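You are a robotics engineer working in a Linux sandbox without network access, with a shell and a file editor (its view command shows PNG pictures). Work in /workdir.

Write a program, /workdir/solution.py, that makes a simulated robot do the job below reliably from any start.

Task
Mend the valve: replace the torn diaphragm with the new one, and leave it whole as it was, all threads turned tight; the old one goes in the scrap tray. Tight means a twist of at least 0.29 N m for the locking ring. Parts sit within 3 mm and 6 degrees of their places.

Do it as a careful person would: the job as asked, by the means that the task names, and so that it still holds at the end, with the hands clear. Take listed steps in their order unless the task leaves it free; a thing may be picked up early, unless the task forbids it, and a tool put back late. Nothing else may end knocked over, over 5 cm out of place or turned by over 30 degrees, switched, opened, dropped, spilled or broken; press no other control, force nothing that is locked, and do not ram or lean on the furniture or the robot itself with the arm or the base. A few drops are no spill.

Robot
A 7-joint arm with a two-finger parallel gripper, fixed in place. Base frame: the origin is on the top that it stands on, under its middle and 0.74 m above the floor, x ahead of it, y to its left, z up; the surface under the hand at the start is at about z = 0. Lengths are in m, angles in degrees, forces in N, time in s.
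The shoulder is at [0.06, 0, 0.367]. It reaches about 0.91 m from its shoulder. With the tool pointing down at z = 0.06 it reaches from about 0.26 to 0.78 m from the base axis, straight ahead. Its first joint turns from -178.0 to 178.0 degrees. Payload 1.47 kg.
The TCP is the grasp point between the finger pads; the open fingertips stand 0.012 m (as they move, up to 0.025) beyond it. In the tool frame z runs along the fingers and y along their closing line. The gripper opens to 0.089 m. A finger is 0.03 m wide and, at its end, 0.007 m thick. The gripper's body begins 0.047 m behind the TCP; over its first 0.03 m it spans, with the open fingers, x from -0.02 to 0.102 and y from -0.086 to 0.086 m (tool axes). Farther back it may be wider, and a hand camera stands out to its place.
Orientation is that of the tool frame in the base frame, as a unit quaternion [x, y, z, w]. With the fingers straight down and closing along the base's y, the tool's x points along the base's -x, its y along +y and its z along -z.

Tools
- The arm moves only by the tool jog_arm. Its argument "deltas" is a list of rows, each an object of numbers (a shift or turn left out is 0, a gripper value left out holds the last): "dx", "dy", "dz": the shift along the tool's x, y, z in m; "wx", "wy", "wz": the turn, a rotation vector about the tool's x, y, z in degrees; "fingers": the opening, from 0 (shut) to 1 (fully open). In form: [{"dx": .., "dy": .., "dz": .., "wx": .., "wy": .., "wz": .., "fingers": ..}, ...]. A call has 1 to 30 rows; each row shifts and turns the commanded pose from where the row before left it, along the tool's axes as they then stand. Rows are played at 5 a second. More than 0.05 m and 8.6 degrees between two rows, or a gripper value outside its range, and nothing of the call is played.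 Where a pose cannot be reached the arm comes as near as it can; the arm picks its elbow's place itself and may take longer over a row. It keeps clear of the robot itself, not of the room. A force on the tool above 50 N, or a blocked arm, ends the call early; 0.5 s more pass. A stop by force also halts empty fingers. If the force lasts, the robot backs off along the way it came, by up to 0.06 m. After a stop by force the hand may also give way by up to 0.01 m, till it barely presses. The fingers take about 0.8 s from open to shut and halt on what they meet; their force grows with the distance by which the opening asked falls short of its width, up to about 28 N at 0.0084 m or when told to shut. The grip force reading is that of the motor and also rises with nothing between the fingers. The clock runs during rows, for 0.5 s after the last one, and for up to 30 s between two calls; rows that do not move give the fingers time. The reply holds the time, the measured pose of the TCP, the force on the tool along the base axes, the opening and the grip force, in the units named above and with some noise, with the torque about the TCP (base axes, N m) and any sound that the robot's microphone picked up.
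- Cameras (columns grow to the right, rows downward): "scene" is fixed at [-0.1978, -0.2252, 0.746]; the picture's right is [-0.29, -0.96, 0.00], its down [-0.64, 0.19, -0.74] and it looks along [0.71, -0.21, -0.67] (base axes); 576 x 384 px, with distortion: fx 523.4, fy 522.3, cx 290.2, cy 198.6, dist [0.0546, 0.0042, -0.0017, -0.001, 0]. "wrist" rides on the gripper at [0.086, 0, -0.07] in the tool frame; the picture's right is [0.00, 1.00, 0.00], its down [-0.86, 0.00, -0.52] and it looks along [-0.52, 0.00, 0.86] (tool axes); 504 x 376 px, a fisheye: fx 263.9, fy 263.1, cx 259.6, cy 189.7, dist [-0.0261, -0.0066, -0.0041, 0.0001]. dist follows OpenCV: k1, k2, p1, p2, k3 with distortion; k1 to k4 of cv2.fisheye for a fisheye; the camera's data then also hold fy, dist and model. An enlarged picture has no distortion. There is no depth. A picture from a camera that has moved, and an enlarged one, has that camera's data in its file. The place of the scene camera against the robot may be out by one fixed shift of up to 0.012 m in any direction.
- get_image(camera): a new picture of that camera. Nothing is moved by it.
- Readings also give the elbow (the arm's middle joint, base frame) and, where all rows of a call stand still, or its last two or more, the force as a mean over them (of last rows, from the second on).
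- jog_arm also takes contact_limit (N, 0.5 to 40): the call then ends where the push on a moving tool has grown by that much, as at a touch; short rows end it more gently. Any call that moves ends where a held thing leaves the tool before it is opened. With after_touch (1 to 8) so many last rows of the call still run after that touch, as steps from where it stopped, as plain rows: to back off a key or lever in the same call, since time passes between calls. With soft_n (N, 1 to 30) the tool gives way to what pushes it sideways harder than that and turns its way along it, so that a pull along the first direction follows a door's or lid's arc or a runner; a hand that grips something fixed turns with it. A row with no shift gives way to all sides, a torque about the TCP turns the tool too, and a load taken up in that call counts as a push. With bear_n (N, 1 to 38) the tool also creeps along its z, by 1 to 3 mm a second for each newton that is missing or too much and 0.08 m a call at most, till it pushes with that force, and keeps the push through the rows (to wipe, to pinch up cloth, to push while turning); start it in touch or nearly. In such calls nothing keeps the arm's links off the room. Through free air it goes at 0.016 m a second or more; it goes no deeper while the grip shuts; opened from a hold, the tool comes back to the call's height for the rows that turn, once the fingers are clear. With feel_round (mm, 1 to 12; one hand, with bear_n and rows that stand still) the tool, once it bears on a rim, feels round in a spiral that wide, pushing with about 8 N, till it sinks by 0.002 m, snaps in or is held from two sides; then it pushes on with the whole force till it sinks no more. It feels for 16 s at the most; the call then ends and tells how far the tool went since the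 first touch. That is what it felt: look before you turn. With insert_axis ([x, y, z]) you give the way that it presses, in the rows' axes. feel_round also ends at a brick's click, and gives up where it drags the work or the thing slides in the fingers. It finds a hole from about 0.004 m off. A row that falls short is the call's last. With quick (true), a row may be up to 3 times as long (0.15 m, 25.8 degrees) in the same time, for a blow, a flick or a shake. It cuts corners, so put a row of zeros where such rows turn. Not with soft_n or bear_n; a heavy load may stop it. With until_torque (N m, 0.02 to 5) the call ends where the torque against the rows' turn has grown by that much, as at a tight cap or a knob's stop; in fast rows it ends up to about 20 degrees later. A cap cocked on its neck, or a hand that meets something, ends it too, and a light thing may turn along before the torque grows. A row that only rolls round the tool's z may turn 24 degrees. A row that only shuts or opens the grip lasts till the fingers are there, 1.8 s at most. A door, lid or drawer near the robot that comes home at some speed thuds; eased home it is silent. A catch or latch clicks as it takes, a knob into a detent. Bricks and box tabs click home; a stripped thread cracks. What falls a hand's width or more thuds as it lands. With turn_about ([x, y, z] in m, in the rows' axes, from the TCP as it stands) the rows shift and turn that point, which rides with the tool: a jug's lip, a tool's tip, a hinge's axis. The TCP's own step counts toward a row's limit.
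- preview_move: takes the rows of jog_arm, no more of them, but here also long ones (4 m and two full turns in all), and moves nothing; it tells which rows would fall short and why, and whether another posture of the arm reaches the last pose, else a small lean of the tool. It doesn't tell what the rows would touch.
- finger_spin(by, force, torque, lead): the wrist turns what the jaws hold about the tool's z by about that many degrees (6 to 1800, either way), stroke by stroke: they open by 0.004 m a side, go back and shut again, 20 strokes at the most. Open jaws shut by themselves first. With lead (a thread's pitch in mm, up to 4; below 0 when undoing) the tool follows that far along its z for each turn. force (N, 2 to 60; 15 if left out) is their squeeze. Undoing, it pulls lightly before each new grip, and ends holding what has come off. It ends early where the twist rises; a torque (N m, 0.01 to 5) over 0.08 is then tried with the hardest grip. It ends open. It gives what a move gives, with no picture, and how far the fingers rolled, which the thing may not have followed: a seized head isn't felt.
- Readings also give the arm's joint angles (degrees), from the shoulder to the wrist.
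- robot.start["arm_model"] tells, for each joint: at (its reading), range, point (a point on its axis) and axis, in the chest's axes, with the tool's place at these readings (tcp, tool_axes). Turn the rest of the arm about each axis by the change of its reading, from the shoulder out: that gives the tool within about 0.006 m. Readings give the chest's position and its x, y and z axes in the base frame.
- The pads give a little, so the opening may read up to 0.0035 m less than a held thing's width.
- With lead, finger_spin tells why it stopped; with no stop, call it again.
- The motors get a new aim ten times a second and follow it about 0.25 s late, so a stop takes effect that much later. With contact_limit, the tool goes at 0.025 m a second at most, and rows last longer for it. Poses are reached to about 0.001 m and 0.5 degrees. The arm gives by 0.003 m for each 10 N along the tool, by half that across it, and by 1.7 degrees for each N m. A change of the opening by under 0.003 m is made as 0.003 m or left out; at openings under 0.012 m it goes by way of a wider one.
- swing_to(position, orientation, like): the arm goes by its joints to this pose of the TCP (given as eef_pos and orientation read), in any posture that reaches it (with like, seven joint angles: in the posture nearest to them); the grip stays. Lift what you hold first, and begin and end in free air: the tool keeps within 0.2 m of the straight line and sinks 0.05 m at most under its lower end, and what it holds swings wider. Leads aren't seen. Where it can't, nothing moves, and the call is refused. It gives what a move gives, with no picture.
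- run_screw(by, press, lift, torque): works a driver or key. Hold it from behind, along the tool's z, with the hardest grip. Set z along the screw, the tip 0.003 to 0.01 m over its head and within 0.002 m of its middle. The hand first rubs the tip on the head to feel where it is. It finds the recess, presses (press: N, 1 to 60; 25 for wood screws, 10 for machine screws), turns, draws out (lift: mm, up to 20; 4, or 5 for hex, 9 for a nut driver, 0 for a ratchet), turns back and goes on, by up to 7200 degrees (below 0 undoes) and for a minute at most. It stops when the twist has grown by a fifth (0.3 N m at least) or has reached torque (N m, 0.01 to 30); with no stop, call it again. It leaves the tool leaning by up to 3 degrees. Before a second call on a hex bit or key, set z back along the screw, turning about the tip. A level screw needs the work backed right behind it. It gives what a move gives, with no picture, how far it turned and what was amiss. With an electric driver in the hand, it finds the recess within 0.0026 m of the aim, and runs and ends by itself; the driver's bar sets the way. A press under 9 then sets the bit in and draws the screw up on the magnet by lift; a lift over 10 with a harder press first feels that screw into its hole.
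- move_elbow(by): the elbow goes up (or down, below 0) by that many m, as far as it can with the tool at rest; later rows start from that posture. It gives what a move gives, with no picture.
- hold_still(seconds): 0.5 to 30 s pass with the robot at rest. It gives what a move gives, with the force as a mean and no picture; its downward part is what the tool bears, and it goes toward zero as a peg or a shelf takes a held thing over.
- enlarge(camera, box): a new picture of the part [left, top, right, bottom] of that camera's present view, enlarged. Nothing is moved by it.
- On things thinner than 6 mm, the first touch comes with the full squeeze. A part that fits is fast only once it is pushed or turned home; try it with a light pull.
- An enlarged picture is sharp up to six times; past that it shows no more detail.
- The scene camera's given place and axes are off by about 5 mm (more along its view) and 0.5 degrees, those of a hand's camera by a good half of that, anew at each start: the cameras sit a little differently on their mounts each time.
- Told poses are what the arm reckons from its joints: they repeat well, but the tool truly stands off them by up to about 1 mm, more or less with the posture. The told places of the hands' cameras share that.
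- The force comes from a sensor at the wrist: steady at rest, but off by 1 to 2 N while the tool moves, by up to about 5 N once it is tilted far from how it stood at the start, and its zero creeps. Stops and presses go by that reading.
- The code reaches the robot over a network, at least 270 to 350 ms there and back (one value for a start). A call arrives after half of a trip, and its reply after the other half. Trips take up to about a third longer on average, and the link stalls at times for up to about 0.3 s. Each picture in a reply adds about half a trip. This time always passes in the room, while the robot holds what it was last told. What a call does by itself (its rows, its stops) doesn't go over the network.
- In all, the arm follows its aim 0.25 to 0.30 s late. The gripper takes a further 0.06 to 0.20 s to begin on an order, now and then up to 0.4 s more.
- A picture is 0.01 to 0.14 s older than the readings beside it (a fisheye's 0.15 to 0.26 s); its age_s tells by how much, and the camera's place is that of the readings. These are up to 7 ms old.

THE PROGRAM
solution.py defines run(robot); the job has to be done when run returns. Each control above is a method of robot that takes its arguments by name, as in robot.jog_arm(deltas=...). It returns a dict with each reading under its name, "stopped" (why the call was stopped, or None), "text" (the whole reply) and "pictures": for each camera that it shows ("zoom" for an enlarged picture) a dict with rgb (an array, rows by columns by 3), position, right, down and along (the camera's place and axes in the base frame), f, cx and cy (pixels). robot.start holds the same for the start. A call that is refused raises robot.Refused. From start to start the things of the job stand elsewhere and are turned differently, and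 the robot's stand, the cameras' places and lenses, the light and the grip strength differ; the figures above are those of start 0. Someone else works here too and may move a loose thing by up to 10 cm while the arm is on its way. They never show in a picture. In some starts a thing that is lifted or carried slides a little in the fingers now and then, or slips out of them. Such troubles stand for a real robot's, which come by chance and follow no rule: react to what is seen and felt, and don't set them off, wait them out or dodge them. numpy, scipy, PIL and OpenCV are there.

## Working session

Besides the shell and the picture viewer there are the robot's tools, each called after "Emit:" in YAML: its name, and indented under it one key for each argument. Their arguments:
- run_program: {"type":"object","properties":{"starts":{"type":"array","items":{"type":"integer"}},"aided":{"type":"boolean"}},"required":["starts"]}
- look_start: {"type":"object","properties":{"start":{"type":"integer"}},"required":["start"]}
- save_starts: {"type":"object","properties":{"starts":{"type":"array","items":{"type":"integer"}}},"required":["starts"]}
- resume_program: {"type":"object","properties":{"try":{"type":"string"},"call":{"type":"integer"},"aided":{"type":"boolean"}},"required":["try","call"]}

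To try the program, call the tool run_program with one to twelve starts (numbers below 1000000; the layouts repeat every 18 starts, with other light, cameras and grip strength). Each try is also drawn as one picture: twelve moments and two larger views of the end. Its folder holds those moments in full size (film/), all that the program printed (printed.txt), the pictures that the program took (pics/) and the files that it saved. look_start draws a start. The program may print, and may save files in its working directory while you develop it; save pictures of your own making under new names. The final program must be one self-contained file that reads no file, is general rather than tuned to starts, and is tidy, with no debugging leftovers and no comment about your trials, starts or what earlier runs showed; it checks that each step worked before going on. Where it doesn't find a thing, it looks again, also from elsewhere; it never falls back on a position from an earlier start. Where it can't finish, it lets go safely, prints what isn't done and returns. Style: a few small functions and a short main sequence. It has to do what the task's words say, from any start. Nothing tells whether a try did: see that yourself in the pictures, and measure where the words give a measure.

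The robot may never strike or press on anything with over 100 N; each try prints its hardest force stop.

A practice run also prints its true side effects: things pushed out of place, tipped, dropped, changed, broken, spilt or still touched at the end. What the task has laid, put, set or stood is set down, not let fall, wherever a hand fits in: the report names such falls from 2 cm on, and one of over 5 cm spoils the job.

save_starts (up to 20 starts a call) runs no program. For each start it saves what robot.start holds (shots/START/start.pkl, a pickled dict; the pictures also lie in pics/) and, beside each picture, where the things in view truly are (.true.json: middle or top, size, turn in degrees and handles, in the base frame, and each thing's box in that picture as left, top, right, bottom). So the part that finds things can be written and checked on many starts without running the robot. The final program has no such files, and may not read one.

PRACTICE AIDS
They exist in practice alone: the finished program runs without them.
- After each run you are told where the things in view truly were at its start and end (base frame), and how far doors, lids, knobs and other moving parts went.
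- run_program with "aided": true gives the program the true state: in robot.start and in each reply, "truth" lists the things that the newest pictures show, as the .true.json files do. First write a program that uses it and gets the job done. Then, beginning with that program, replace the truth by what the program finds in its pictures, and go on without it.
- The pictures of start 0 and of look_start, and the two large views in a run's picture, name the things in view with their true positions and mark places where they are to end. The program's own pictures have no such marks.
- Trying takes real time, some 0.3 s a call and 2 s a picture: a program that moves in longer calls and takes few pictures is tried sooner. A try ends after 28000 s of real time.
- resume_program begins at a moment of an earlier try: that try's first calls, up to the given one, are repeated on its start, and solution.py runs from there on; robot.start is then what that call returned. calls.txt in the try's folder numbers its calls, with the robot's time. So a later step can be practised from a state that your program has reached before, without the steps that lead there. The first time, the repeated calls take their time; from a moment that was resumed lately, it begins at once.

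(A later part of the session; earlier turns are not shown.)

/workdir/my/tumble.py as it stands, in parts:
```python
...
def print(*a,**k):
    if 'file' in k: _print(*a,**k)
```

```bash
cd /workdir; sed -n 760,1200p my/core.py
```

```text
def search(bench, part, around):
    """Find a part that isn't where it was expected; take the first sure sighting, or else the best."""
    bench.arm.lost_at, found = around, {}
    bench.places.pop(part, None)
    for more in sightings(bench, part, around):
        found |= more
        if max(found.values(), default=0) > part.likeness:
            break
    if not found:
        raise Trouble(f'the {part.name} cannot be found')
    bench.places[part] = max(found, key=found.get)


# ---------------------------------------------------------------- the survey

def find_valve(bench):
    """Find the valve and its open side, and bring the hand over it."""
    arm, pictures = bench.arm, bench.arm.robot.start['pictures']

    def views():
        yield from (View(pictures[camera]) for camera in ('wrist', 'scene'))
        for angle in (0.0, -50.0, 50.0):
            arm.swing(0.42 * heading(angle) + 0.4 * UP, angle + 45)
            yield arm.picture()

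    for view in views():
        for guess in candidates(view, WHOLE_VALVE, [Pose([0.4, 0, SEAT_HEIGHT])], 0.54)[:1]:
            pose, share = locate(view, WHOLE_VALVE, guess, 2 * MM, 3 * MM, 0.1)
            if share < 0.42:
                continue
            yaw = pipe_bearing(view, pose.pos) - 90
            bench.yaw = yaw + 180 * (heading(yaw) @ (pose.pos - pictures['scene']['position']) < 0)
            arm.swing(pose.pos * FLAT - 0.06 * heading(bench.yaw) + 0.4 * UP, bench.yaw)
            bench.overview = arm.picture()
            guess = candidates(bench.overview, WHOLE_VALVE, [pose], 0.06)[0]
            pose, share = locate(arm.zoom(guess.pos + 0.02 * UP, 0.06), WHOLE_VALVE, guess, 4 * MM, 3 * MM, 0.5)
            if share > 0.45:
                bench.valve = pose.pos
                return
    raise Trouble('the valve cannot be found')


def calibrate(bench):
    """Look at the valve from several sides; work out where it is and how the hand camera sits."""
    arm, middle, sightings = bench.arm, 0.03 * UP, []
    for turn, height in ((0, 0.17), (-45, 0.085), (80, 0.085), (0, 0.085)):
        pos = bench.valve + height * UP
        arm.move(pos, pointing_down(bench.yaw + turn, pos), step=0.02)
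        view = arm.zoom(bench.valve + 0.02 * UP, 0.05)
        pose, share = locate(view, WHOLE_VALVE, Pose(bench.valve), 4 * MM, 3 * MM, 0.5)
        if share < 0.45:
            raise Trouble('the valve cannot be made out from close by')
        bench.valve = pose.pos
        sightings.append((view.picture, (pose.world(middle) - view.eye) @ view.axes))

    def misfit(x):
        views = [(View(picture, x[:6]), seen) for picture, seen in sightings]
        errors = [view.eye + view.axes @ seen - middle - [*x[6:], SEAT_HEIGHT] for view, seen in views]
        return np.r_[np.ravel(errors) / (0.2 * MM), x[:3] / (3 * MM), x[3:6] / np.radians(0.3)]
    best = least_squares(misfit, np.r_[arm.mount, bench.valve[:2]], x_scale=MM).x
    arm.mount, bench.valve = best[:6], np.r_[best[6:], SEAT_HEIGHT]


def survey(bench):
    """Find the valve, the tray and the new diaphragm."""
    find_valve(bench)
    view = bench.overview
    others = bench.lookouts(bench.valve)
    while True:
        bench.tray = bench.tray or find_tray(view, bench.valve)
        if NEW not in bench.places:
            guesses = candidates(view, NEW.shape, [Pose(bench.valve * FLAT)], 0.42)[:4]
            any(bench.inspect(NEW, guess, rise=3 * MM, tilt=0.1) for guess in guesses)
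        if bench.tray and NEW in bench.places:
            break
        if next(others, None) is None:
            raise Trouble('the scrap tray or the new diaphragm cannot be found')
        view = bench.arm.picture()
    calibrate(bench)
    bench.places.update({part: Pose(bench.valve + part.seat * UP) for part in (TORN, PLATE, SPRING, BONNET, RING)})
    bench.places[NEW] = Pose(bench.places[NEW].pos * FLAT)


# ---------------------------------------------------------------- handling parts

def grip_point(part, foot):
    """Where the TCP holds a part; higher where the hand has to lean, so that no fingertip meets the table."""
    lean = apart(pointing_down(0, foot).apply(UP), 0)
    return foot + (part.tips + 0.015 * lean + Jaws(part.width).tip) * UP


def toppled_grips(part, pose):
    """Ways to grip a toppled part, the best first: the hand's pose, and how far to spin and to tip the hand
    afterwards. One that is upside down is brought onto its side; one that can't be tipped is only turned outwards."""
    waist, tip = pose.world(part.shape.waist * UP), Jaws(2 * part.shape.radius).tip
    floor = max(pose.pos[2] - part.shape.dip(pose.tilt), 0)
    if pose.tilt > 160:
        ways = [(turn, 0, 180 - part.toppled[0]) for turn in range(0, 360, 45)]
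    else:
        turns = (0, 180, 90, -90) if abs(pose.tilt - 90) < 10 else (0, 180)
        ways = [(0, 0, pose.tilt - left) for left in (40, part.shape.topples - 14)]
        ways += [(turn, min(turn, 120), 0) for turn in turns]
    for turn, spin, needed in ways:
        rot = pointing_down(bearing(pose.axis) + 180 + turn, waist) * pitch(-np.clip(needed - 55, 0, 30))
        for aside in (0, 0.007, -0.007, 0.012, -0.012):
            tcp = waist - rot.apply([aside, 0, tip - 0.008])
            lowest = tcp + rot.apply([0.015, 0, tip])
            yield Pose(tcp + max(floor + 0.002 - lowest[2], 0) * UP, rot), spin, np.clip(needed, 0, 55)


def draw_out(bench):
    """Draw a gripped part out from under the pipe or the valve, if it lies that close."""
    arm, back = bench.arm, heading(bench.yaw)
    depth, along = (arm.aim.pos - bench.valve) @ np.c_[back, heading(bench.yaw + 90)]
    if arm.aim.pos[2] < SEAT_HEIGHT and abs(depth) < 0.055 and abs(along) < 0.14:
        arm.move(arm.aim.pos + 0.02 * np.sign(depth) * back + 0.003 * UP, step=0.005, contact_limit=8)


def stand_up(bench, part):
    """Carry a toppled part to a free spot, and there tip it back towards its foot."""
    arm, pose, opening = bench.arm, bench.places.pop(part), 2 * part.shape.radius + 0.012
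    arm.fingers(opening)
    grip, spin, tipping = max(toppled_grips(part, pose),
                              key=lambda way: (in_reach(way[0]), min(bench.room(part, way[0]), 4 * MM)))
    spot = bench.free_spot(tipping=True)
    bench.shunned.append(spot)
    arm.swing(lookout(grip.pos), bearing(grip.pos) + 180)
    bench.travel(grip.pos * FLAT + HALFWAY * UP, outwards(grip.pos))
    try:
        if bench.travel(grip.pos, grip.rot):
            arm.rise_to(arm.aim.pos[2] + 2 * MM)
        arm.fingers(0)
        if arm.width < 0.003:
            raise Trouble(f'the fingers missed the toppled {part.name}')
        draw_out(bench)
        arm.rise_to(HALFWAY)
        arm.move(rot=outwards(grip.pos))
        arm.lost_at = spot
        arm.move(spot + HALFWAY * UP, outwards(spot, spin))
        arm.move(spot + 0.08 * UP, outwards(spot, spin) * pitch(tipping))
        arm.lower_to(0.015, step=3 * MM, force=4)
    finally:
        arm.fingers(opening)
        arm.rise_to(HALFWAY)
        arm.move(rot=outwards(arm.aim.pos))


def crowding(bench, part):
    """Another part that sits on or round this one, or that stands too near for it to be stood up."""
    place = bench.places[part]
    for other, pose in bench.places.items():
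        gap = apart(pose.pos, part.shape.middle(place)) - other.shape.radius
        if other is not part and not bench.in_valve(other) and not bench.in_tray(pose) and pose.tilt < TOPPLED:
            if gap < 0 and covers(other, part) or gap < part.shape.radius + 0.015 and place.tilt > TOPPLED:
                return other


def uncover(bench, part):
    """Find a part if it is lost, clear other parts away from it, and stand it up if it is toppled."""
    for _ in range(6):
        if part not in bench.places:
            search(bench, part, bench.arm.lost_at)
        other, place = crowding(bench, part), bench.places[part]
        if other:
            if other.seat > part.seat and place.tilt < TOPPLED:
                bench.places[other] = Pose(place.pos + (other.seat - part.seat) * UP)
            park(bench, other)
            search(bench, part, place.pos)
        elif place.tilt > TOPPLED:
            stand_up(bench, part)
        else:
            return place
    raise Trouble(f'the {part.name} cannot be got at')


def reach_round(bench, part):
    """Bring the open fingers round a part, following it if it has been moved."""
    arm, opening = bench.arm, part.opening
    for _ in range(5):
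        expected = uncover(bench, part)
        tcp = grip_point(part, expected.pos)
        clear = (part.shape.height - part.tips + 0.012 + 0.025 * (part is RING and bench.in_valve(part))) * UP
        if abs(arm.width - opening) > 0.003:
            arm.fingers(opening)
        rot, aside = bench.roomiest_grip(part, tcp)
        blocked = bench.travel(tcp + aside + clear, rot)
        pose = None if blocked else bench.inspect(part, expected, side=5 * MM)
        if pose is None:
            search(bench, part, expected.pos)
            continue
        centring = (bench.valve - pose.pos) * FLAT / 2 * (apart(pose.pos, bench.valve) < 3 * MM)
        tcp = grip_point(part, pose.pos + aside + centring)
        arm.settle(tcp + clear)
        if arm.lower_to(tcp[2], step=4 * MM):
            bench.blocked.append(arm.aim)
            opening = part.width + 0.008
        elif bench.inspect(part, pose) and apart(bench.places[part].pos, pose.pos) < 1.5 * MM:
            arm.settle(tcp)
            return
        arm.rise_to(tcp[2] + clear[2])
    raise Trouble(f'the fingers cannot get round the {part.name}')


def take(bench, part):
    """Get a part into the hand, from the table or out of the valve."""
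    arm = bench.arm
    if arm.held is part:
        return
    reach_round(bench, part)
    arm.fingers(0)
    if abs(arm.width - part.width) > 0.003:
        raise Trouble(f'the fingers missed the {part.name}')
    seen = arm.tool.inv() * bench.places[part]
    bench.in_hand = Pose(seen.pos * [1, 0, 1], pitch(np.degrees(np.arctan2(seen.axis[0], seen.axis[2]))))
    if part is RING and bench.in_valve(part):
        unscrew(bench)
    arm.held = part
    del bench.places[part]
    draw_out(bench)


def look_at_load(bench):
    """See how the held part sits in the fingers, for it may have slid."""
    arm, part = bench.arm, bench.arm.held
    guess = arm.tool * bench.in_hand
    shape = Squeezed(part.shape, arm.width / STEM) if part in (NEW, TORN) else part.shape
    view = arm.zoom(part.shape.middle(guess), part.shape.radius + 0.016)
    for side, tilt in ((0.4 * MM, 3), (3 * MM, 8)):
        pose, share = locate(view, shape, guess, side, 7 * MM, tilt, [(Jaws(arm.width), arm.tool)])
        if share > 0.4:
            bench.in_hand = arm.tool.inv() * pose
            return


def is_seated(bench, part):
    """Whether a picture shows the part level in its place in the valve."""
    home = Pose(bench.valve + part.seat * UP)
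    pose = bench.inspect(part, home, side=MM, rise=3 * MM, tilt=4)
    if not pose or apart(pose.pos, home.pos) > 2.5 * MM or pose.tilt > 4:
        return False
    if abs(pose.pos - home.pos)[2] > 1.7 * MM + 0.08 * part.shape.vagueness:
        return False
    bench.places[part] = Pose(pose.pos * FLAT + home.pos[2] * UP)
    return True


def let_go(bench):
    """Open the fingers and draw them up off the part."""
    arm, part = bench.arm, bench.arm.held
    bench.places[part] = Pose((arm.tool * bench.in_hand).pos)
    arm.fingers(part.opening)
    arm.rise_to(arm.aim.pos[2] + part.shape.height - part.tips + 0.015)


def set_down(bench, foot):
    """Lower the load till it stands at that point, let go, and see that it stays there."""
    arm, part = bench.arm, bench.arm.held
    rot = pointing_down(bench.yaw, foot)
    tcp = foot - rot.apply(bench.in_hand.pos)
    if not bench.travel(tcp + 0.008 * UP, rot):
        arm.lower_to(tcp[2] - 0.006, step=1.5 * MM)
    if arm.tool.pos[2] > tcp[2] + 0.003:
        look_at_load(bench)
    load = arm.tool * bench.in_hand
    if load.pos[2] - part.shape.dip(load.tilt) > foot[2] + 0.006:
        bench.shunned.append(foot)
        raise Trouble(f'something is in the way of the {part.name}')
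    let_go(bench)
    if not bench.inspect(part, Pose(foot)):
        search(bench, part, foot)


def insert(bench, part):
    """Lower the held part into its place in the valve; the ring goes as far as its thread."""
    arm = bench.arm
    rot = pointing_down(bench.yaw, bench.valve)
    top = max(top[2] for top, _ in bench.obstacles())
    bench.travel(bench.valve * FLAT + (top + 0.01) * UP - rot.apply(bench.in_hand.pos), rot)
    look_at_load(bench)
    axis = np.mean([bench.places[guide].pos if guide else bench.valve for guide in GUIDES[part]], 0)
    rot, lean = arm.aim.rot, np.cross((arm.tool * bench.in_hand).axis, UP)
    if np.linalg.norm(lean) > np.radians(2):
        rot = Rot.from_rotvec(lean) * rot
    tcp = axis * FLAT + bench.valve[2] * UP - (rot * arm.aim.rot.inv() * arm.tool.rot).apply(bench.in_hand.pos)
    arm.move(tcp * FLAT + arm.aim.pos[2] * UP, rot)
    home = tcp[2] + part.seat + THREAD * (part is RING)
    if not arm.lower_to(tcp[2] + part.mouth + 0.003, step=5 * MM):
        arm.settle(tcp + (part.mouth + 0.002) * UP)
        arm.lower_to(home - 0.003, step=1.5 * MM)
    if arm.tool.pos[2] > home + 1.2 * MM:
        arm.jog([{}] * 15, bear_n=5, soft_n=1)
    if arm.tool.pos[2] > home + 2 * MM:
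        arm.jog([{}] * 15, bear_n=5, feel_round=3)
    if arm.tool.pos[2] > home + 2 * MM:
        raise Trouble(f'the {part.name} does not go home')


# ---------------------------------------------------------------- the thread

STROKE = (-35, 85)      # the hand's turns between which it works the ring
LEAD = PITCH * (STROKE[1] - STROKE[0]) / 360


def regrip_ring(bench, turn, height):
    """Open the fingers, turn the hand, and take the ring afresh."""
    arm = bench.arm
    arm.fingers(RING.opening)
    arm.move(rot=pointing_down(bench.yaw + turn, bench.valve), turn=8)
    arm.settle(bench.valve * FLAT + height * UP, within=0.6 * MM)
    arm.fingers(0)


def unscrew(bench):
    """Turn the ring back, stroke by stroke, till a light pull lifts it."""
    arm = bench.arm
    height = arm.tool.pos[2]
    free = grip_point(RING, bench.valve + (RING.seat + THREAD) * UP)[2]
    for _ in range(14):
        regrip_ring(bench, STROKE[0], height)
        height = min(height + LEAD, free + LEAD)
        arm.move(arm.aim.pos * FLAT + height * UP, pointing_down(bench.yaw + STROKE[1], bench.valve))
        if height > free - LEAD:
            if not arm.move(arm.aim.pos + 0.005 * UP, step=MM, contact_limit=4):
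                return
            arm.move(arm.aim.pos * FLAT + height * UP)
    raise Trouble('the locking ring does not come off')


def screw_down(bench):
    """Turn the ring back till its thread drops in, then on till the twist shows it tight."""
    arm = bench.arm
    end = grip_point(RING, bench.valve + RING.seat * UP)[2]
    height, arm.held = end + THREAD, None
    bench.places[RING] = Pose(bench.valve + (RING.seat + THREAD) * UP)
    arm.jog([{'wz': -STROKE[1] / 10}] * 10, bear_n=3)
    for _ in range(14):
        regrip_ring(bench, STROKE[1], height)
        height = max(height - LEAD, end - LEAD)
        if arm.move(arm.aim.pos * FLAT + height * UP, pointing_down(bench.yaw + STROKE[0], bench.valve),
                    turn=4 if height < end + LEAD else 8, until_torque=0.3):
            break
    twists = [0.0]
    for _ in range(12):
        arm.move(rot=arm.aim.rot * Rot.from_euler('z', 1.5, degrees=True))
        twists.append(arm.reply['torque'][2])
        if min(twists[-2:]) > TIGHT:
            return
    raise Trouble('the locking ring does not get tight')


# ---------------------------------------------------------------- the job

def park(bench, part):
    """Stand a part on the table; the outer ones go farther off, so that the others needn't pass over them."""
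    take(bench, part)
    set_down(bench, bench.free_spot(0.24 if part in (RING, BONNET) else 0))
    if bench.in_valve(part):
        raise Trouble(f'the {part.name} is still in the valve')


def scrap(bench, part):
    """Lay a part in the scrap tray."""
    arm = bench.arm
    take(bench, part)

    def target():
        spots = bench.tray.world(grid(1, 0.25).reshape(-1, 3) * [0.012, 0.025, 0])
        return min(spots, key=lambda spot: apart(spot, bench.tray.pos) + 5 * max(apart(spot, SHOULDER), REACH))
    over = target() + 0.13 * UP
    bench.travel(over, pointing_down(bench.yaw, over))
    bench.tray = find_tray(arm.picture(), over) or bench.tray
    set_down(bench, target())
    arm.rise_to(over[2])
    bench.tray = find_tray(arm.picture(), over) or bench.tray
    if not bench.in_tray(bench.places[part]) or bench.places[part].tilt > TOPPLED:
        raise Trouble(f'the {part.name} is not in the tray')


def fit(bench, part):
    """Put a part into the valve, and see that it sits right."""
    take(bench, part)
    insert(bench, part)
    if part is RING:
        screw_down(bench)
        bench.arm.fingers(RING.opening)
        bench.arm.rise_to(bench.valve[2] + 0.09)
        bench.arm.move(rot=pointing_down(bench.yaw, bench.valve))
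    else:
        let_go(bench)
    if not is_seated(bench, part):
        raise Trouble(f'the {part.name} does not sit right')


def back_off(bench):
    """Draw the hand up out of the work, with its load if it has one."""
    arm = bench.arm
    if not arm.held and arm.reply['grip_force'] > 3:
        arm.fingers(min(arm.width + 0.016, 0.089))
    arm.rise_to(0.15)


def persist(bench, step, part, tries=4):
    """Do a step; back off and try again where it fails."""
    for _ in range(tries - 1):
        try:
            return step(bench, part)
        except (Trouble, bench.arm.robot.Refused) as trouble:
            print(f'Trying again, as {trouble}.')
            back_off(bench)
    step(bench, part)


def leave(bench):
    """Put down what the hand holds, and take it clear."""
    back_off(bench)
    if bench.arm.held:
        set_down(bench, bench.free_spot())
    bench.arm.rise_to(0.22)


def run(robot):
    bench = Bench(robot)
    steps = [(park, RING), (park, BONNET), (park, SPRING), (park, PLATE), (scrap, TORN),
             (fit, NEW), (fit, PLATE), (fit, SPRING), (fit, BONNET), (fit, RING)]
    try:
        survey(bench)
        while steps:
            persist(bench, *steps[0])
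            steps.pop(0)
        print('The valve is mended.')
    except (Trouble, robot.Refused) as trouble:
        left = ', '.join(f'{step.__name__} the {part.name}' for step, part in steps)
        print(f'Stopped, as {trouble}. Not done: {left}.')
    try:
        leave(bench)
    except (Trouble, robot.Refused) as trouble:
        print(f'The hand may not be clear, as {trouble}.')
```

```bash
cd /workdir; python3 - <<'E'
import ast,re
src=open('my/core.py').read()
t=ast.parse(src)
names=set()
for n in ast.walk(t):
    if isinstance(n,(ast.FunctionDef,ast.ClassDef)): names.add(n.name)
for n in t.body:
    if isinstance(n,ast.Assign):
        for x in ast.walk(n.targets[0]):
            if isinstance(x,ast.Name): names.add(x.id)
for n in sorted(names):
    if len(re.findall(r'\b'+n+r'\b',src))<2: print('unused',n)
print(max(map(len,src.splitlines())))
E
python3 -m pyflakes my/core.py 2>&1 | head; grep -nE "truth|open\(|start [0-9]|trial|debug" my/core.py; cp my/core.py my/core_v9.py; cp my/core.py solution.py; python3 -c "import solution"; md5sum solution.py
```

```text
unused __mul__
unused run
119
python3.13: No module named pyflakes
32f40aedf5098f7ba31dbb743bc1b795  solution.py
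```

Emit:
run_program:
  starts: [234,235,236,237,238,239,240,241,242,243,244,245]

```text
start 234: the program ran to its end; ended at 752 s after 450 calls; force stops 0; side effects: none; picture: runs/056_start234/film.png
truly, at the start (base frame, m): new diaphragm middle [0.406, -0.434, 0.011], turned 89.0 degrees; valve bonnet middle [0.375, -0.233, 0.093], turned -45.0 degrees; locking ring middle [0.375, -0.233, 0.074], turned -45.0 degrees; valve scrap top [0.587, -0.375, 0.004], turned -45.0 degrees
truly, at the end (base frame, m): valve bonnet middle [0.375, -0.234, 0.093], turned -45.0 degrees; locking ring middle [0.375, -0.233, 0.074], turned -75.0 degrees; torn diaphragm middle [0.59, -0.373, 0.015], turned -45.0 degrees; valve scrap top [0.587, -0.375, 0.004], turned -45.0 degrees; leaflet middle [0.631, -0.126, 0.133], turned -34.0 degrees; scrap tray middle [0.587, -0.375, 0.012], turned -45.0 degrees
The valve is mended.

start 235: the program ran to its end; ended at 745 s after 447 calls; force stops 0; side effects: none; picture: runs/056_start235/film.png
truly, at the start (base frame, m): new diaphragm middle [0.45, -0.329, 0.011], turned 84.0 degrees; valve bonnet middle [0.481, -0.198, 0.093], turned -45.0 degrees; locking ring middle [0.481, -0.198, 0.074], turned -45.0 degrees; valve scrap top [0.625, -0.417, 0.004], turned -50.0 degrees; leaflet middle [0.722, -0.112, 0.133], turned -36.0 degrees
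truly, at the end (base frame, m): valve bonnet middle [0.481, -0.198, 0.093], turned -44.0 degrees; locking ring middle [0.481, -0.198, 0.074], turned -67.0 degrees; torn diaphragm middle [0.627, -0.417, 0.015], turned -45.0 degrees; valve scrap top [0.625, -0.418, 0.004], turned -50.0 degrees; leaflet middle [0.722, -0.112, 0.133], turned -36.0 degrees; scrap tray middle [0.625, -0.418, 0.012], turned -50.0 degrees
The valve is mended.

start 236: the program ran to its end; ended at 753 s after 453 calls; force stops 0; side effects: none; picture: runs/056_start236/film.png
truly, at the start (base frame, m): new diaphragm middle [0.271, -0.383, 0.011], turned 173.0 degrees; valve bonnet middle [0.375, -0.304, 0.093], turned -45.0 degrees; locking ring middle [0.375, -0.304, 0.074], turned -45.0 degrees; valve scrap top [0.556, -0.521, 0.004], turned 119.0 degrees; leaflet middle [0.482, -0.086, 0.133], turned -42.0 degrees
truly, at the end (base frame, m): valve bonnet middle [0.375, -0.304, 0.093], turned -45.0 degrees; locking ring middle [0.375, -0.304, 0.074], turned -80.0 degrees; torn diaphragm middle [0.542, -0.514, 0.015], turned -45.0 degrees; valve scrap top [0.556, -0.521, 0.004], turned 119.0 degrees; leaflet middle [0.482, -0.086, 0.133], turned -42.0 degrees; scrap tray middle [0.556, -0.521, 0.012], turned 119.0 degrees
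The valve is mended.

start 237: the program ran to its end; ended at 731 s after 412 calls; force stops 0; side effects: none; picture: runs/056_start237/film.png
truly, at the start (base frame, m): new diaphragm middle [0.319, -0.234, 0.011], turned -110.0 degrees; valve bonnet middle [0.375, -0.163, 0.093], turned -45.0 degrees; locking ring middle [0.375, -0.163, 0.074], turned -45.0 degrees; valve scrap top [0.487, -0.381, 0.004], turned -160.0 degrees; leaflet middle [0.529, -0.051, 0.133], turned -39.0 degrees; scrap tray middle [0.487, -0.381, 0.012], turned -160.0 degrees
truly, at the end (base frame, m): valve bonnet middle [0.375, -0.163, 0.093], turned -45.0 degrees; locking ring middle [0.375, -0.163, 0.074], turned -76.0 degrees; torn diaphragm middle [0.489, -0.377, 0.015], turned -45.0 degrees; valve scrap top [0.487, -0.381, 0.004], turned -160.0 degrees; leaflet middle [0.529, -0.051, 0.133], turned -39.0 degrees; scrap tray middle [0.487, -0.381, 0.012], turned -160.0 degrees
The valve is mended.

start 238: the program ran to its end; ended at 785 s after 462 calls; force stops 0; side effects: none; picture: runs/056_start238/film.png
truly, at the start (base frame, m): new diaphragm middle [0.499, -0.553, 0.011], turned -130.0 degrees; valve bonnet middle [0.481, -0.269, 0.093], turned -45.0 degrees; locking ring middle [0.481, -0.269, 0.074], turned -45.0 degrees; valve scrap top [0.693, -0.41, 0.004], turned -45.0 degrees
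truly, at the end (base frame, m): valve bonnet middle [0.481, -0.269, 0.093], turned -37.0 degrees; locking ring middle [0.481, -0.269, 0.074], turned -75.0 degrees; torn diaphragm middle [0.67, -0.4, 0.015], turned -41.0 degrees; valve scrap top [0.693, -0.41, 0.004], turned -45.0 degrees; leaflet middle [0.703, -0.122, 0.133], turned -47.0 degrees; scrap tray middle [0.693, -0.41, 0.012], turned -45.0 degrees
Trying again, as the valve bonnet slipped out of the fingers.
The valve is mended.

start 239: the program ran to its end; ended at 766 s after 455 calls; force stops 0; side effects: none; picture: runs/056_start239/film.png
truly, at the start (base frame, m): new diaphragm middle [0.54, -0.448, 0.011], turned -155.0 degrees; valve bonnet middle [0.481, -0.269, 0.093], turned -45.0 degrees; locking ring middle [0.481, -0.269, 0.074], turned -45.0 degrees; valve scrap top [0.693, -0.41, 0.004], turned -45.0 degrees; leaflet middle [0.687, -0.086, 0.133], turned -50.0 degrees
truly, at the end (base frame, m): valve bonnet middle [0.481, -0.269, 0.093], turned -45.0 degrees; locking ring middle [0.481, -0.269, 0.074], turned -75.0 degrees; torn diaphragm middle [0.669, -0.4, 0.015], turned -47.0 degrees; valve scrap top [0.693, -0.41, 0.004], turned -45.0 degrees; leaflet middle [0.687, -0.086, 0.133], turned -50.0 degrees; scrap tray middle [0.693, -0.41, 0.012], turned -45.0 degrees
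The valve is mended.

start 240: the program ran to its end; ended at 806 s after 460 calls; force stops 0; side effects: none; picture: runs/056_start240/film.png
truly, at the start (base frame, m): new diaphragm middle [0.442, -0.396, 0.011], turned 119.0 degrees; valve bonnet middle [0.445, -0.233, 0.093], turned -45.0 degrees; locking ring middle [0.445, -0.233, 0.074], turned -45.0 degrees; valve scrap top [0.601, -0.361, 0.004], turned 143.0 degrees; leaflet middle [0.617, -0.043, 0.133], turned -32.0 degrees
truly, at the end (base frame, m): valve bonnet middle [0.446, -0.234, 0.093], turned -45.0 degrees; locking ring middle [0.445, -0.233, 0.074], turned -77.0 degrees; torn diaphragm middle [0.603, -0.356, 0.015], turned -45.0 degrees; valve scrap top [0.601, -0.361, 0.004], turned 143.0 degrees; leaflet middle [0.617, -0.043, 0.133], turned -32.0 degrees; scrap tray middle [0.601, -0.361, 0.012], turned 143.0 degrees
The valve is mended.

start 241: the program ran to its end; ended at 751 s after 455 calls; force stops 0; side effects: none; picture: runs/056_start241/film.png
truly, at the start (base frame, m): new diaphragm middle [0.52, -0.428, 0.011], turned -96.0 degrees; valve bonnet middle [0.41, -0.198, 0.093], turned -45.0 degrees; locking ring middle [0.41, -0.198, 0.074], turned -45.0 degrees; valve scrap top [0.622, -0.34, 0.004], turned -45.0 degrees; leaflet middle [0.477, 0.023, 0.133], turned -35.0 degrees; clay plant pot middle [0.276, 0.375, 0.07], turned -115.0 degrees
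truly, at the end (base frame, m): valve bonnet middle [0.411, -0.198, 0.093], turned -45.0 degrees; locking ring middle [0.41, -0.198, 0.074], turned -76.0 degrees; torn diaphragm middle [0.624, -0.336, 0.015], turned -45.0 degrees; valve scrap top [0.623, -0.34, 0.004], turned -45.0 degrees; leaflet middle [0.477, 0.023, 0.133], turned -35.0 degrees; scrap tray middle [0.623, -0.34, 0.012], turned -45.0 degrees
The valve is mended.

start 242: the program ran to its end; ended at 673 s after 403 calls; force stops 0; side effects: none; picture: runs/056_start242/film.png
truly, at the start (base frame, m): new diaphragm middle [0.533, -0.365, 0.011], turned 47.0 degrees; valve bonnet middle [0.41, -0.198, 0.093], turned -45.0 degrees; locking ring middle [0.41, -0.198, 0.074], turned -45.0 degrees; valve scrap top [0.361, -0.303, 0.004], turned -58.0 degrees; leaflet middle [0.588, -0.07, 0.133], turned -49.0 degrees
truly, at the end (base frame, m): valve bonnet middle [0.41, -0.198, 0.093], turned -44.0 degrees; locking ring middle [0.41, -0.198, 0.074], turned -74.0 degrees; torn diaphragm middle [0.365, -0.301, 0.015], turned -45.0 degrees; valve scrap top [0.361, -0.303, 0.004], turned -58.0 degrees; scrap tray middle [0.361, -0.303, 0.012], turned -58.0 degrees; leaflet middle [0.588, -0.07, 0.133], turned -49.0 degrees
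The valve is mended.

start 243: the program ran to its end; ended at 766 s after 437 calls; force stops 0; side effects: none; picture: runs/056_start243/film.png
truly, at the start (base frame, m): new diaphragm middle [0.354, -0.369, 0.011], turned -10.0 degrees; valve bonnet middle [0.41, -0.198, 0.093], turned -45.0 degrees; locking ring middle [0.41, -0.198, 0.074], turned -45.0 degrees; valve scrap top [0.622, -0.34, 0.004], turned -45.0 degrees
truly, at the end (base frame, m): valve bonnet middle [0.41, -0.199, 0.093], turned -45.0 degrees; locking ring middle [0.41, -0.198, 0.074], turned -75.0 degrees; torn diaphragm middle [0.624, -0.338, 0.015], turned -44.0 degrees; valve scrap top [0.622, -0.34, 0.004], turned -45.0 degrees; leaflet middle [0.468, 0.032, 0.133], turned -56.0 degrees; scrap tray middle [0.622, -0.34, 0.012], turned -45.0 degrees
The valve is mended.

start 244: the program ran to its end; ended at 934 s after 525 calls; force stops 0; side effects: none; picture: runs/056_start244/film.png
truly, at the start (base frame, m): new diaphragm middle [0.415, -0.479, 0.011], turned 57.0 degrees; valve bonnet middle [0.339, -0.269, 0.093], turned -45.0 degrees; locking ring middle [0.339, -0.269, 0.074], turned -45.0 degrees; valve scrap top [0.551, -0.41, 0.004], turned -45.0 degrees; leaflet middle [0.533, -0.099, 0.133], turned -44.0 degrees; clay plant pot middle [0.205, 0.304, 0.07], turned -115.0 degrees
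truly, at the end (base frame, m): valve bonnet middle [0.34, -0.269, 0.093], turned -42.0 degrees; locking ring middle [0.339, -0.269, 0.074], turned -77.0 degrees; torn diaphragm middle [0.553, -0.407, 0.015], turned -45.0 degrees; valve scrap top [0.552, -0.41, 0.004], turned -45.0 degrees; leaflet middle [0.533, -0.099, 0.133], turned -44.0 degrees; scrap tray middle [0.552, -0.41, 0.012], turned -45.0 degrees
Trying again, as the valve spring slipped out of the fingers.
The valve is mended.

start 245: the program ran to its end; ended at 727 s after 444 calls; force stops 0; side effects: none; picture: runs/056_start245/film.png
truly, at the start (base frame, m): new diaphragm middle [0.499, -0.44, 0.011], turned -176.0 degrees; valve bonnet middle [0.481, -0.269, 0.093], turned -45.0 degrees; locking ring middle [0.481, -0.269, 0.074], turned -45.0 degrees; valve scrap top [0.693, -0.41, 0.004], turned -45.0 degrees; leaflet middle [0.614, -0.038, 0.133], turned -58.0 degrees; clay plant pot middle [0.347, 0.304, 0.07], turned -115.0 degrees
truly, at the end (base frame, m): valve bonnet middle [0.48, -0.269, 0.093], turned -45.0 degrees; locking ring middle [0.481, -0.269, 0.074], turned -76.0 degrees; torn diaphragm middle [0.67, -0.4, 0.015], turned -47.0 degrees; valve scrap top [0.693, -0.41, 0.004], turned -45.0 degrees; leaflet middle [0.614, -0.038, 0.133], turned -58.0 degrees; scrap tray middle [0.693, -0.41, 0.012], turned -45.0 degrees
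The valve is mended.
```

View /workdir/runs/056_start244/film.png

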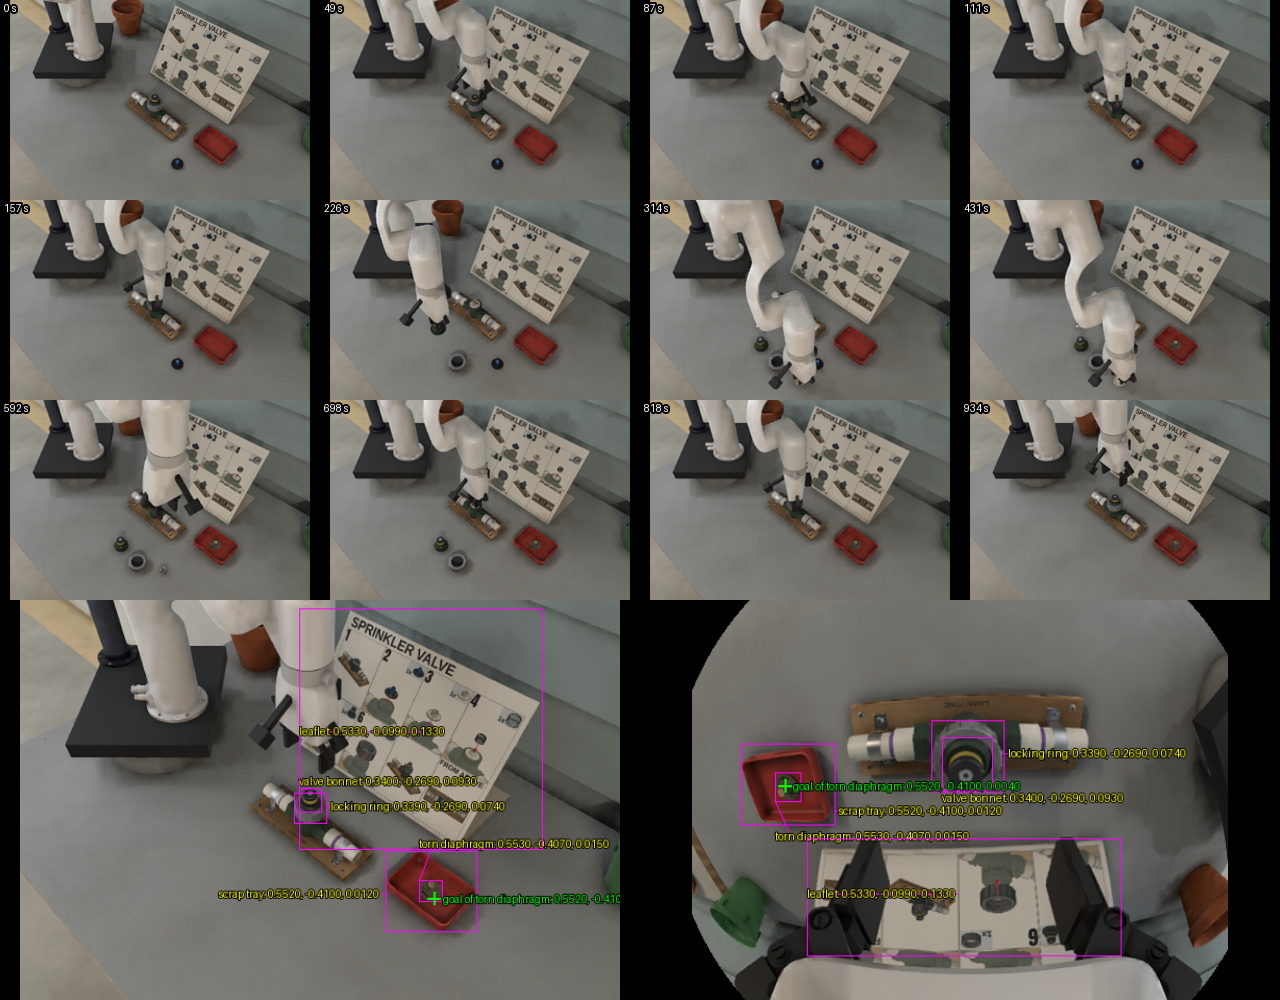

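Emit:
run_program:
  starts: [246,247,248,249,250,251,252,253,254,255,256,257]

```text
start 246: the program ran to its end; ended at 832 s after 469 calls; force stops 0; side effects: none; picture: runs/057_start246/film.png
truly, at the start (base frame, m): new diaphragm middle [0.356, -0.394, 0.011], turned 122.0 degrees; valve bonnet middle [0.375, -0.163, 0.093], turned -45.0 degrees; locking ring middle [0.375, -0.163, 0.074], turned -45.0 degrees; valve scrap top [0.587, -0.304, 0.004], turned -45.0 degrees; leaflet middle [0.591, -0.045, 0.133], turned -44.0 degrees; scrap tray middle [0.587, -0.304, 0.012], turned -45.0 degrees
truly, at the end (base frame, m): valve bonnet middle [0.374, -0.163, 0.093], turned -47.0 degrees; locking ring middle [0.375, -0.163, 0.074], turned -77.0 degrees; torn diaphragm middle [0.588, -0.302, 0.015], turned -45.0 degrees; valve scrap top [0.587, -0.304, 0.004], turned -45.0 degrees; leaflet middle [0.591, -0.045, 0.133], turned -44.0 degrees; scrap tray middle [0.587, -0.304, 0.012], turned -45.0 degrees
Trying again, as the valve bonnet slipped out of the fingers.
The valve is mended.

start 247: the program ran to its end; ended at 740 s after 438 calls; force stops 0; side effects: none; picture: runs/057_start247/film.png
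truly, at the start (base frame, m): new diaphragm middle [0.416, -0.19, 0.011], turned -90.0 degrees; valve bonnet middle [0.304, -0.233, 0.093], turned -45.0 degrees; locking ring middle [0.304, -0.233, 0.074], turned -45.0 degrees; valve scrap top [0.516, -0.375, 0.004], turned -45.0 degrees; leaflet middle [0.554, -0.095, 0.133], turned -39.0 degrees
truly, at the end (base frame, m): valve bonnet middle [0.303, -0.233, 0.093], turned -45.0 degrees; locking ring middle [0.304, -0.233, 0.074], turned -74.0 degrees; torn diaphragm middle [0.52, -0.373, 0.015], turned -45.0 degrees; valve scrap top [0.516, -0.375, 0.004], turned -45.0 degrees; leaflet middle [0.554, -0.095, 0.133], turned -39.0 degrees; scrap tray middle [0.516, -0.375, 0.012], turned -45.0 degrees
The valve is mended.

start 248: the program ran to its end; ended at 734 s after 440 calls; force stops 0; side effects: none; picture: runs/057_start248/film.png
truly, at the start (base frame, m): new diaphragm middle [0.362, -0.36, 0.011], turned -131.0 degrees; valve bonnet middle [0.41, -0.198, 0.093], turned -45.0 degrees; locking ring middle [0.41, -0.198, 0.074], turned -45.0 degrees; valve scrap top [0.563, -0.305, 0.004], turned 52.0 degrees
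truly, at the end (base frame, m): valve bonnet middle [0.41, -0.198, 0.093], turned -45.0 degrees; locking ring middle [0.41, -0.198, 0.074], turned -75.0 degrees; torn diaphragm middle [0.566, -0.301, 0.015], turned -45.0 degrees; valve scrap top [0.564, -0.305, 0.004], turned 52.0 degrees; scrap tray middle [0.564, -0.305, 0.012], turned 52.0 degrees; leaflet middle [0.654, -0.085, 0.133], turned -41.0 degrees
The valve is mended.

start 249: the program ran to its end; ended at 924 s after 507 calls; force stops 0; side effects: none; picture: runs/057_start249/film.png
truly, at the start (base frame, m): new diaphragm middle [0.445, -0.517, 0.011], turned -124.0 degrees; valve bonnet middle [0.445, -0.304, 0.093], turned -45.0 degrees; locking ring middle [0.445, -0.304, 0.074], turned -45.0 degrees; valve scrap top [0.658, -0.446, 0.004], turned -45.0 degrees; leaflet middle [0.526, -0.031, 0.133], turned -49.0 degrees; clay plant pot middle [0.311, 0.269, 0.07], turned -115.0 degrees
truly, at the end (base frame, m): valve bonnet middle [0.445, -0.304, 0.093], turned -45.0 degrees; locking ring middle [0.445, -0.304, 0.074], turned -76.0 degrees; torn diaphragm middle [0.634, -0.435, 0.015], turned -45.0 degrees; valve scrap top [0.658, -0.446, 0.004], turned -45.0 degrees; leaflet middle [0.526, -0.031, 0.133], turned -49.0 degrees; scrap tray middle [0.658, -0.446, 0.012], turned -45.0 degrees
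Trying again, as the support plate slipped out of the fingers.
The valve is mended.

start 250: the program ran to its end; ended at 756 s after 425 calls; force stops 0; side effects: none; picture: runs/057_start250/film.png
truly, at the start (base frame, m): new diaphragm middle [0.493, -0.37, 0.011], turned -64.0 degrees; valve bonnet middle [0.375, -0.375, 0.093], turned -45.0 degrees; locking ring middle [0.375, -0.375, 0.074], turned -45.0 degrees; valve scrap top [0.587, -0.516, 0.004], turned -45.0 degrees; leaflet middle [0.509, -0.169, 0.133], turned -45.0 degrees
truly, at the end (base frame, m): valve bonnet middle [0.374, -0.374, 0.093], turned -50.0 degrees; locking ring middle [0.375, -0.375, 0.074], turned -83.0 degrees; torn diaphragm middle [0.571, -0.498, 0.015], turned -39.0 degrees; valve scrap top [0.587, -0.517, 0.004], turned -45.0 degrees; leaflet middle [0.509, -0.169, 0.133], turned -45.0 degrees; scrap tray middle [0.587, -0.517, 0.012], turned -45.0 degrees
The valve is mended.

start 251: the program ran to its end; ended at 731 s after 419 calls; force stops 0; side effects: none; picture: runs/057_start251/film.png
truly, at the start (base frame, m): new diaphragm middle [0.525, -0.422, 0.011], turned -169.0 degrees; valve bonnet middle [0.481, -0.269, 0.093], turned -45.0 degrees; locking ring middle [0.481, -0.269, 0.074], turned -45.0 degrees; valve scrap top [0.636, -0.49, 0.004], turned 24.0 degrees; leaflet middle [0.567, -0.025, 0.133], turned -58.0 degrees
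truly, at the end (base frame, m): valve bonnet middle [0.481, -0.269, 0.093], turned -43.0 degrees; locking ring middle [0.481, -0.269, 0.074], turned -77.0 degrees; torn diaphragm middle [0.612, -0.487, 0.015], turned -45.0 degrees; valve scrap top [0.636, -0.49, 0.004], turned 24.0 degrees; leaflet middle [0.567, -0.025, 0.133], turned -58.0 degrees; scrap tray middle [0.636, -0.49, 0.012], turned 24.0 degrees
The valve is mended.

start 252: the program ran to its end; ended at 783 s after 465 calls; force stops 0; side effects: none; picture: runs/057_start252/film.png
truly, at the start (base frame, m): new diaphragm middle [0.406, -0.434, 0.011], turned 89.0 degrees; valve bonnet middle [0.375, -0.233, 0.093], turned -45.0 degrees; locking ring middle [0.375, -0.233, 0.074], turned -45.0 degrees; valve scrap top [0.587, -0.375, 0.004], turned -45.0 degrees; leaflet middle [0.631, -0.126, 0.133], turned -34.0 degrees; scrap tray middle [0.587, -0.375, 0.012], turned -45.0 degrees
truly, at the end (base frame, m): valve bonnet middle [0.375, -0.233, 0.093], turned -45.0 degrees; locking ring middle [0.375, -0.233, 0.074], turned -74.0 degrees; torn diaphragm middle [0.588, -0.373, 0.015], turned -45.0 degrees; valve scrap top [0.587, -0.375, 0.004], turned -45.0 degrees; leaflet middle [0.631, -0.126, 0.133], turned -34.0 degrees; scrap tray middle [0.587, -0.375, 0.012], turned -45.0 degrees
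The valve is mended.

start 253: the program ran to its end; ended at 787 s after 474 calls; force stops 0; side effects: none; picture: runs/057_start253/film.png
truly, at the start (base frame, m): new diaphragm middle [0.45, -0.329, 0.011], turned 84.0 degrees; valve bonnet middle [0.481, -0.198, 0.093], turned -45.0 degrees; locking ring middle [0.481, -0.198, 0.074], turned -45.0 degrees; valve scrap top [0.625, -0.417, 0.004], turned -50.0 degrees
truly, at the end (base frame, m): valve bonnet middle [0.481, -0.198, 0.093], turned -45.0 degrees; locking ring middle [0.481, -0.198, 0.074], turned -76.0 degrees; torn diaphragm middle [0.628, -0.417, 0.015], turned -45.0 degrees; valve scrap top [0.625, -0.418, 0.004], turned -50.0 degrees; leaflet middle [0.722, -0.112, 0.133], turned -36.0 degrees; scrap tray middle [0.625, -0.418, 0.012], turned -50.0 degrees
The valve is mended.

start 254: the program ran to its end; ended at 725 s after 448 calls; force stops 0; side effects: none; picture: runs/057_start254/film.png
truly, at the start (base frame, m): new diaphragm middle [0.271, -0.383, 0.011], turned 173.0 degrees; valve bonnet middle [0.375, -0.304, 0.093], turned -45.0 degrees; locking ring middle [0.375, -0.304, 0.074], turned -45.0 degrees; valve scrap top [0.556, -0.52, 0.004], turned 119.0 degrees
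truly, at the end (base frame, m): valve bonnet middle [0.375, -0.304, 0.093], turned -45.0 degrees; locking ring middle [0.375, -0.304, 0.074], turned -74.0 degrees; torn diaphragm middle [0.551, -0.505, 0.015], turned -44.0 degrees; valve scrap top [0.556, -0.52, 0.004], turned 119.0 degrees; leaflet middle [0.482, -0.086, 0.133], turned -42.0 degrees; scrap tray middle [0.556, -0.52, 0.012], turned 119.0 degrees
The valve is mended.

start 255: the program ran to its end; ended at 738 s after 428 calls; force stops 0; side effects: none; picture: runs/057_start255/film.png
truly, at the start (base frame, m): new diaphragm middle [0.319, -0.234, 0.011], turned -110.0 degrees; valve bonnet middle [0.375, -0.163, 0.093], turned -45.0 degrees; locking ring middle [0.375, -0.163, 0.074], turned -45.0 degrees; valve scrap top [0.487, -0.381, 0.004], turned -160.0 degrees; leaflet middle [0.529, -0.051, 0.133], turned -39.0 degrees
truly, at the end (base frame, m): valve bonnet middle [0.375, -0.163, 0.093], turned -44.0 degrees; locking ring middle [0.375, -0.163, 0.074], turned -77.0 degrees; torn diaphragm middle [0.49, -0.378, 0.015], turned -45.0 degrees; valve scrap top [0.487, -0.381, 0.004], turned -160.0 degrees; leaflet middle [0.529, -0.051, 0.133], turned -39.0 degrees; scrap tray middle [0.487, -0.381, 0.012], turned -160.0 degrees
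The valve is mended.

start 256: the program ran to its end; ended at 752 s after 466 calls; force stops 0; side effects: none; picture: runs/057_start256/film.png
truly, at the start (base frame, m): new diaphragm middle [0.499, -0.553, 0.011], turned -130.0 degrees; valve bonnet middle [0.481, -0.269, 0.093], turned -45.0 degrees; locking ring middle [0.481, -0.269, 0.074], turned -45.0 degrees; valve scrap top [0.693, -0.41, 0.004], turned -45.0 degrees
truly, at the end (base frame, m): valve bonnet middle [0.48, -0.269, 0.093], turned -45.0 degrees; locking ring middle [0.481, -0.269, 0.074], turned -76.0 degrees; torn diaphragm middle [0.67, -0.401, 0.015], turned -40.0 degrees; valve scrap top [0.693, -0.41, 0.004], turned -45.0 degrees; leaflet middle [0.703, -0.122, 0.133], turned -47.0 degrees; scrap tray middle [0.693, -0.41, 0.012], turned -45.0 degrees
The valve is mended.

start 257: the program ran to its end; ended at 836 s after 482 calls; force stops 0; side effects: none; picture: runs/057_start257/film.png
truly, at the start (base frame, m): new diaphragm middle [0.54, -0.448, 0.011], turned -155.0 degrees; valve bonnet middle [0.481, -0.269, 0.093], turned -45.0 degrees; locking ring middle [0.481, -0.269, 0.074], turned -45.0 degrees; valve scrap top [0.693, -0.41, 0.004], turned -45.0 degrees
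truly, at the end (base frame, m): valve bonnet middle [0.481, -0.269, 0.093], turned -45.0 degrees; locking ring middle [0.481, -0.269, 0.074], turned -68.0 degrees; torn diaphragm middle [0.669, -0.398, 0.015], turned -45.0 degrees; valve scrap top [0.693, -0.41, 0.004], turned -45.0 degrees; leaflet middle [0.687, -0.086, 0.133], turned -50.0 degrees; scrap tray middle [0.693, -0.41, 0.012], turned -45.0 degrees
The valve is mended.
```

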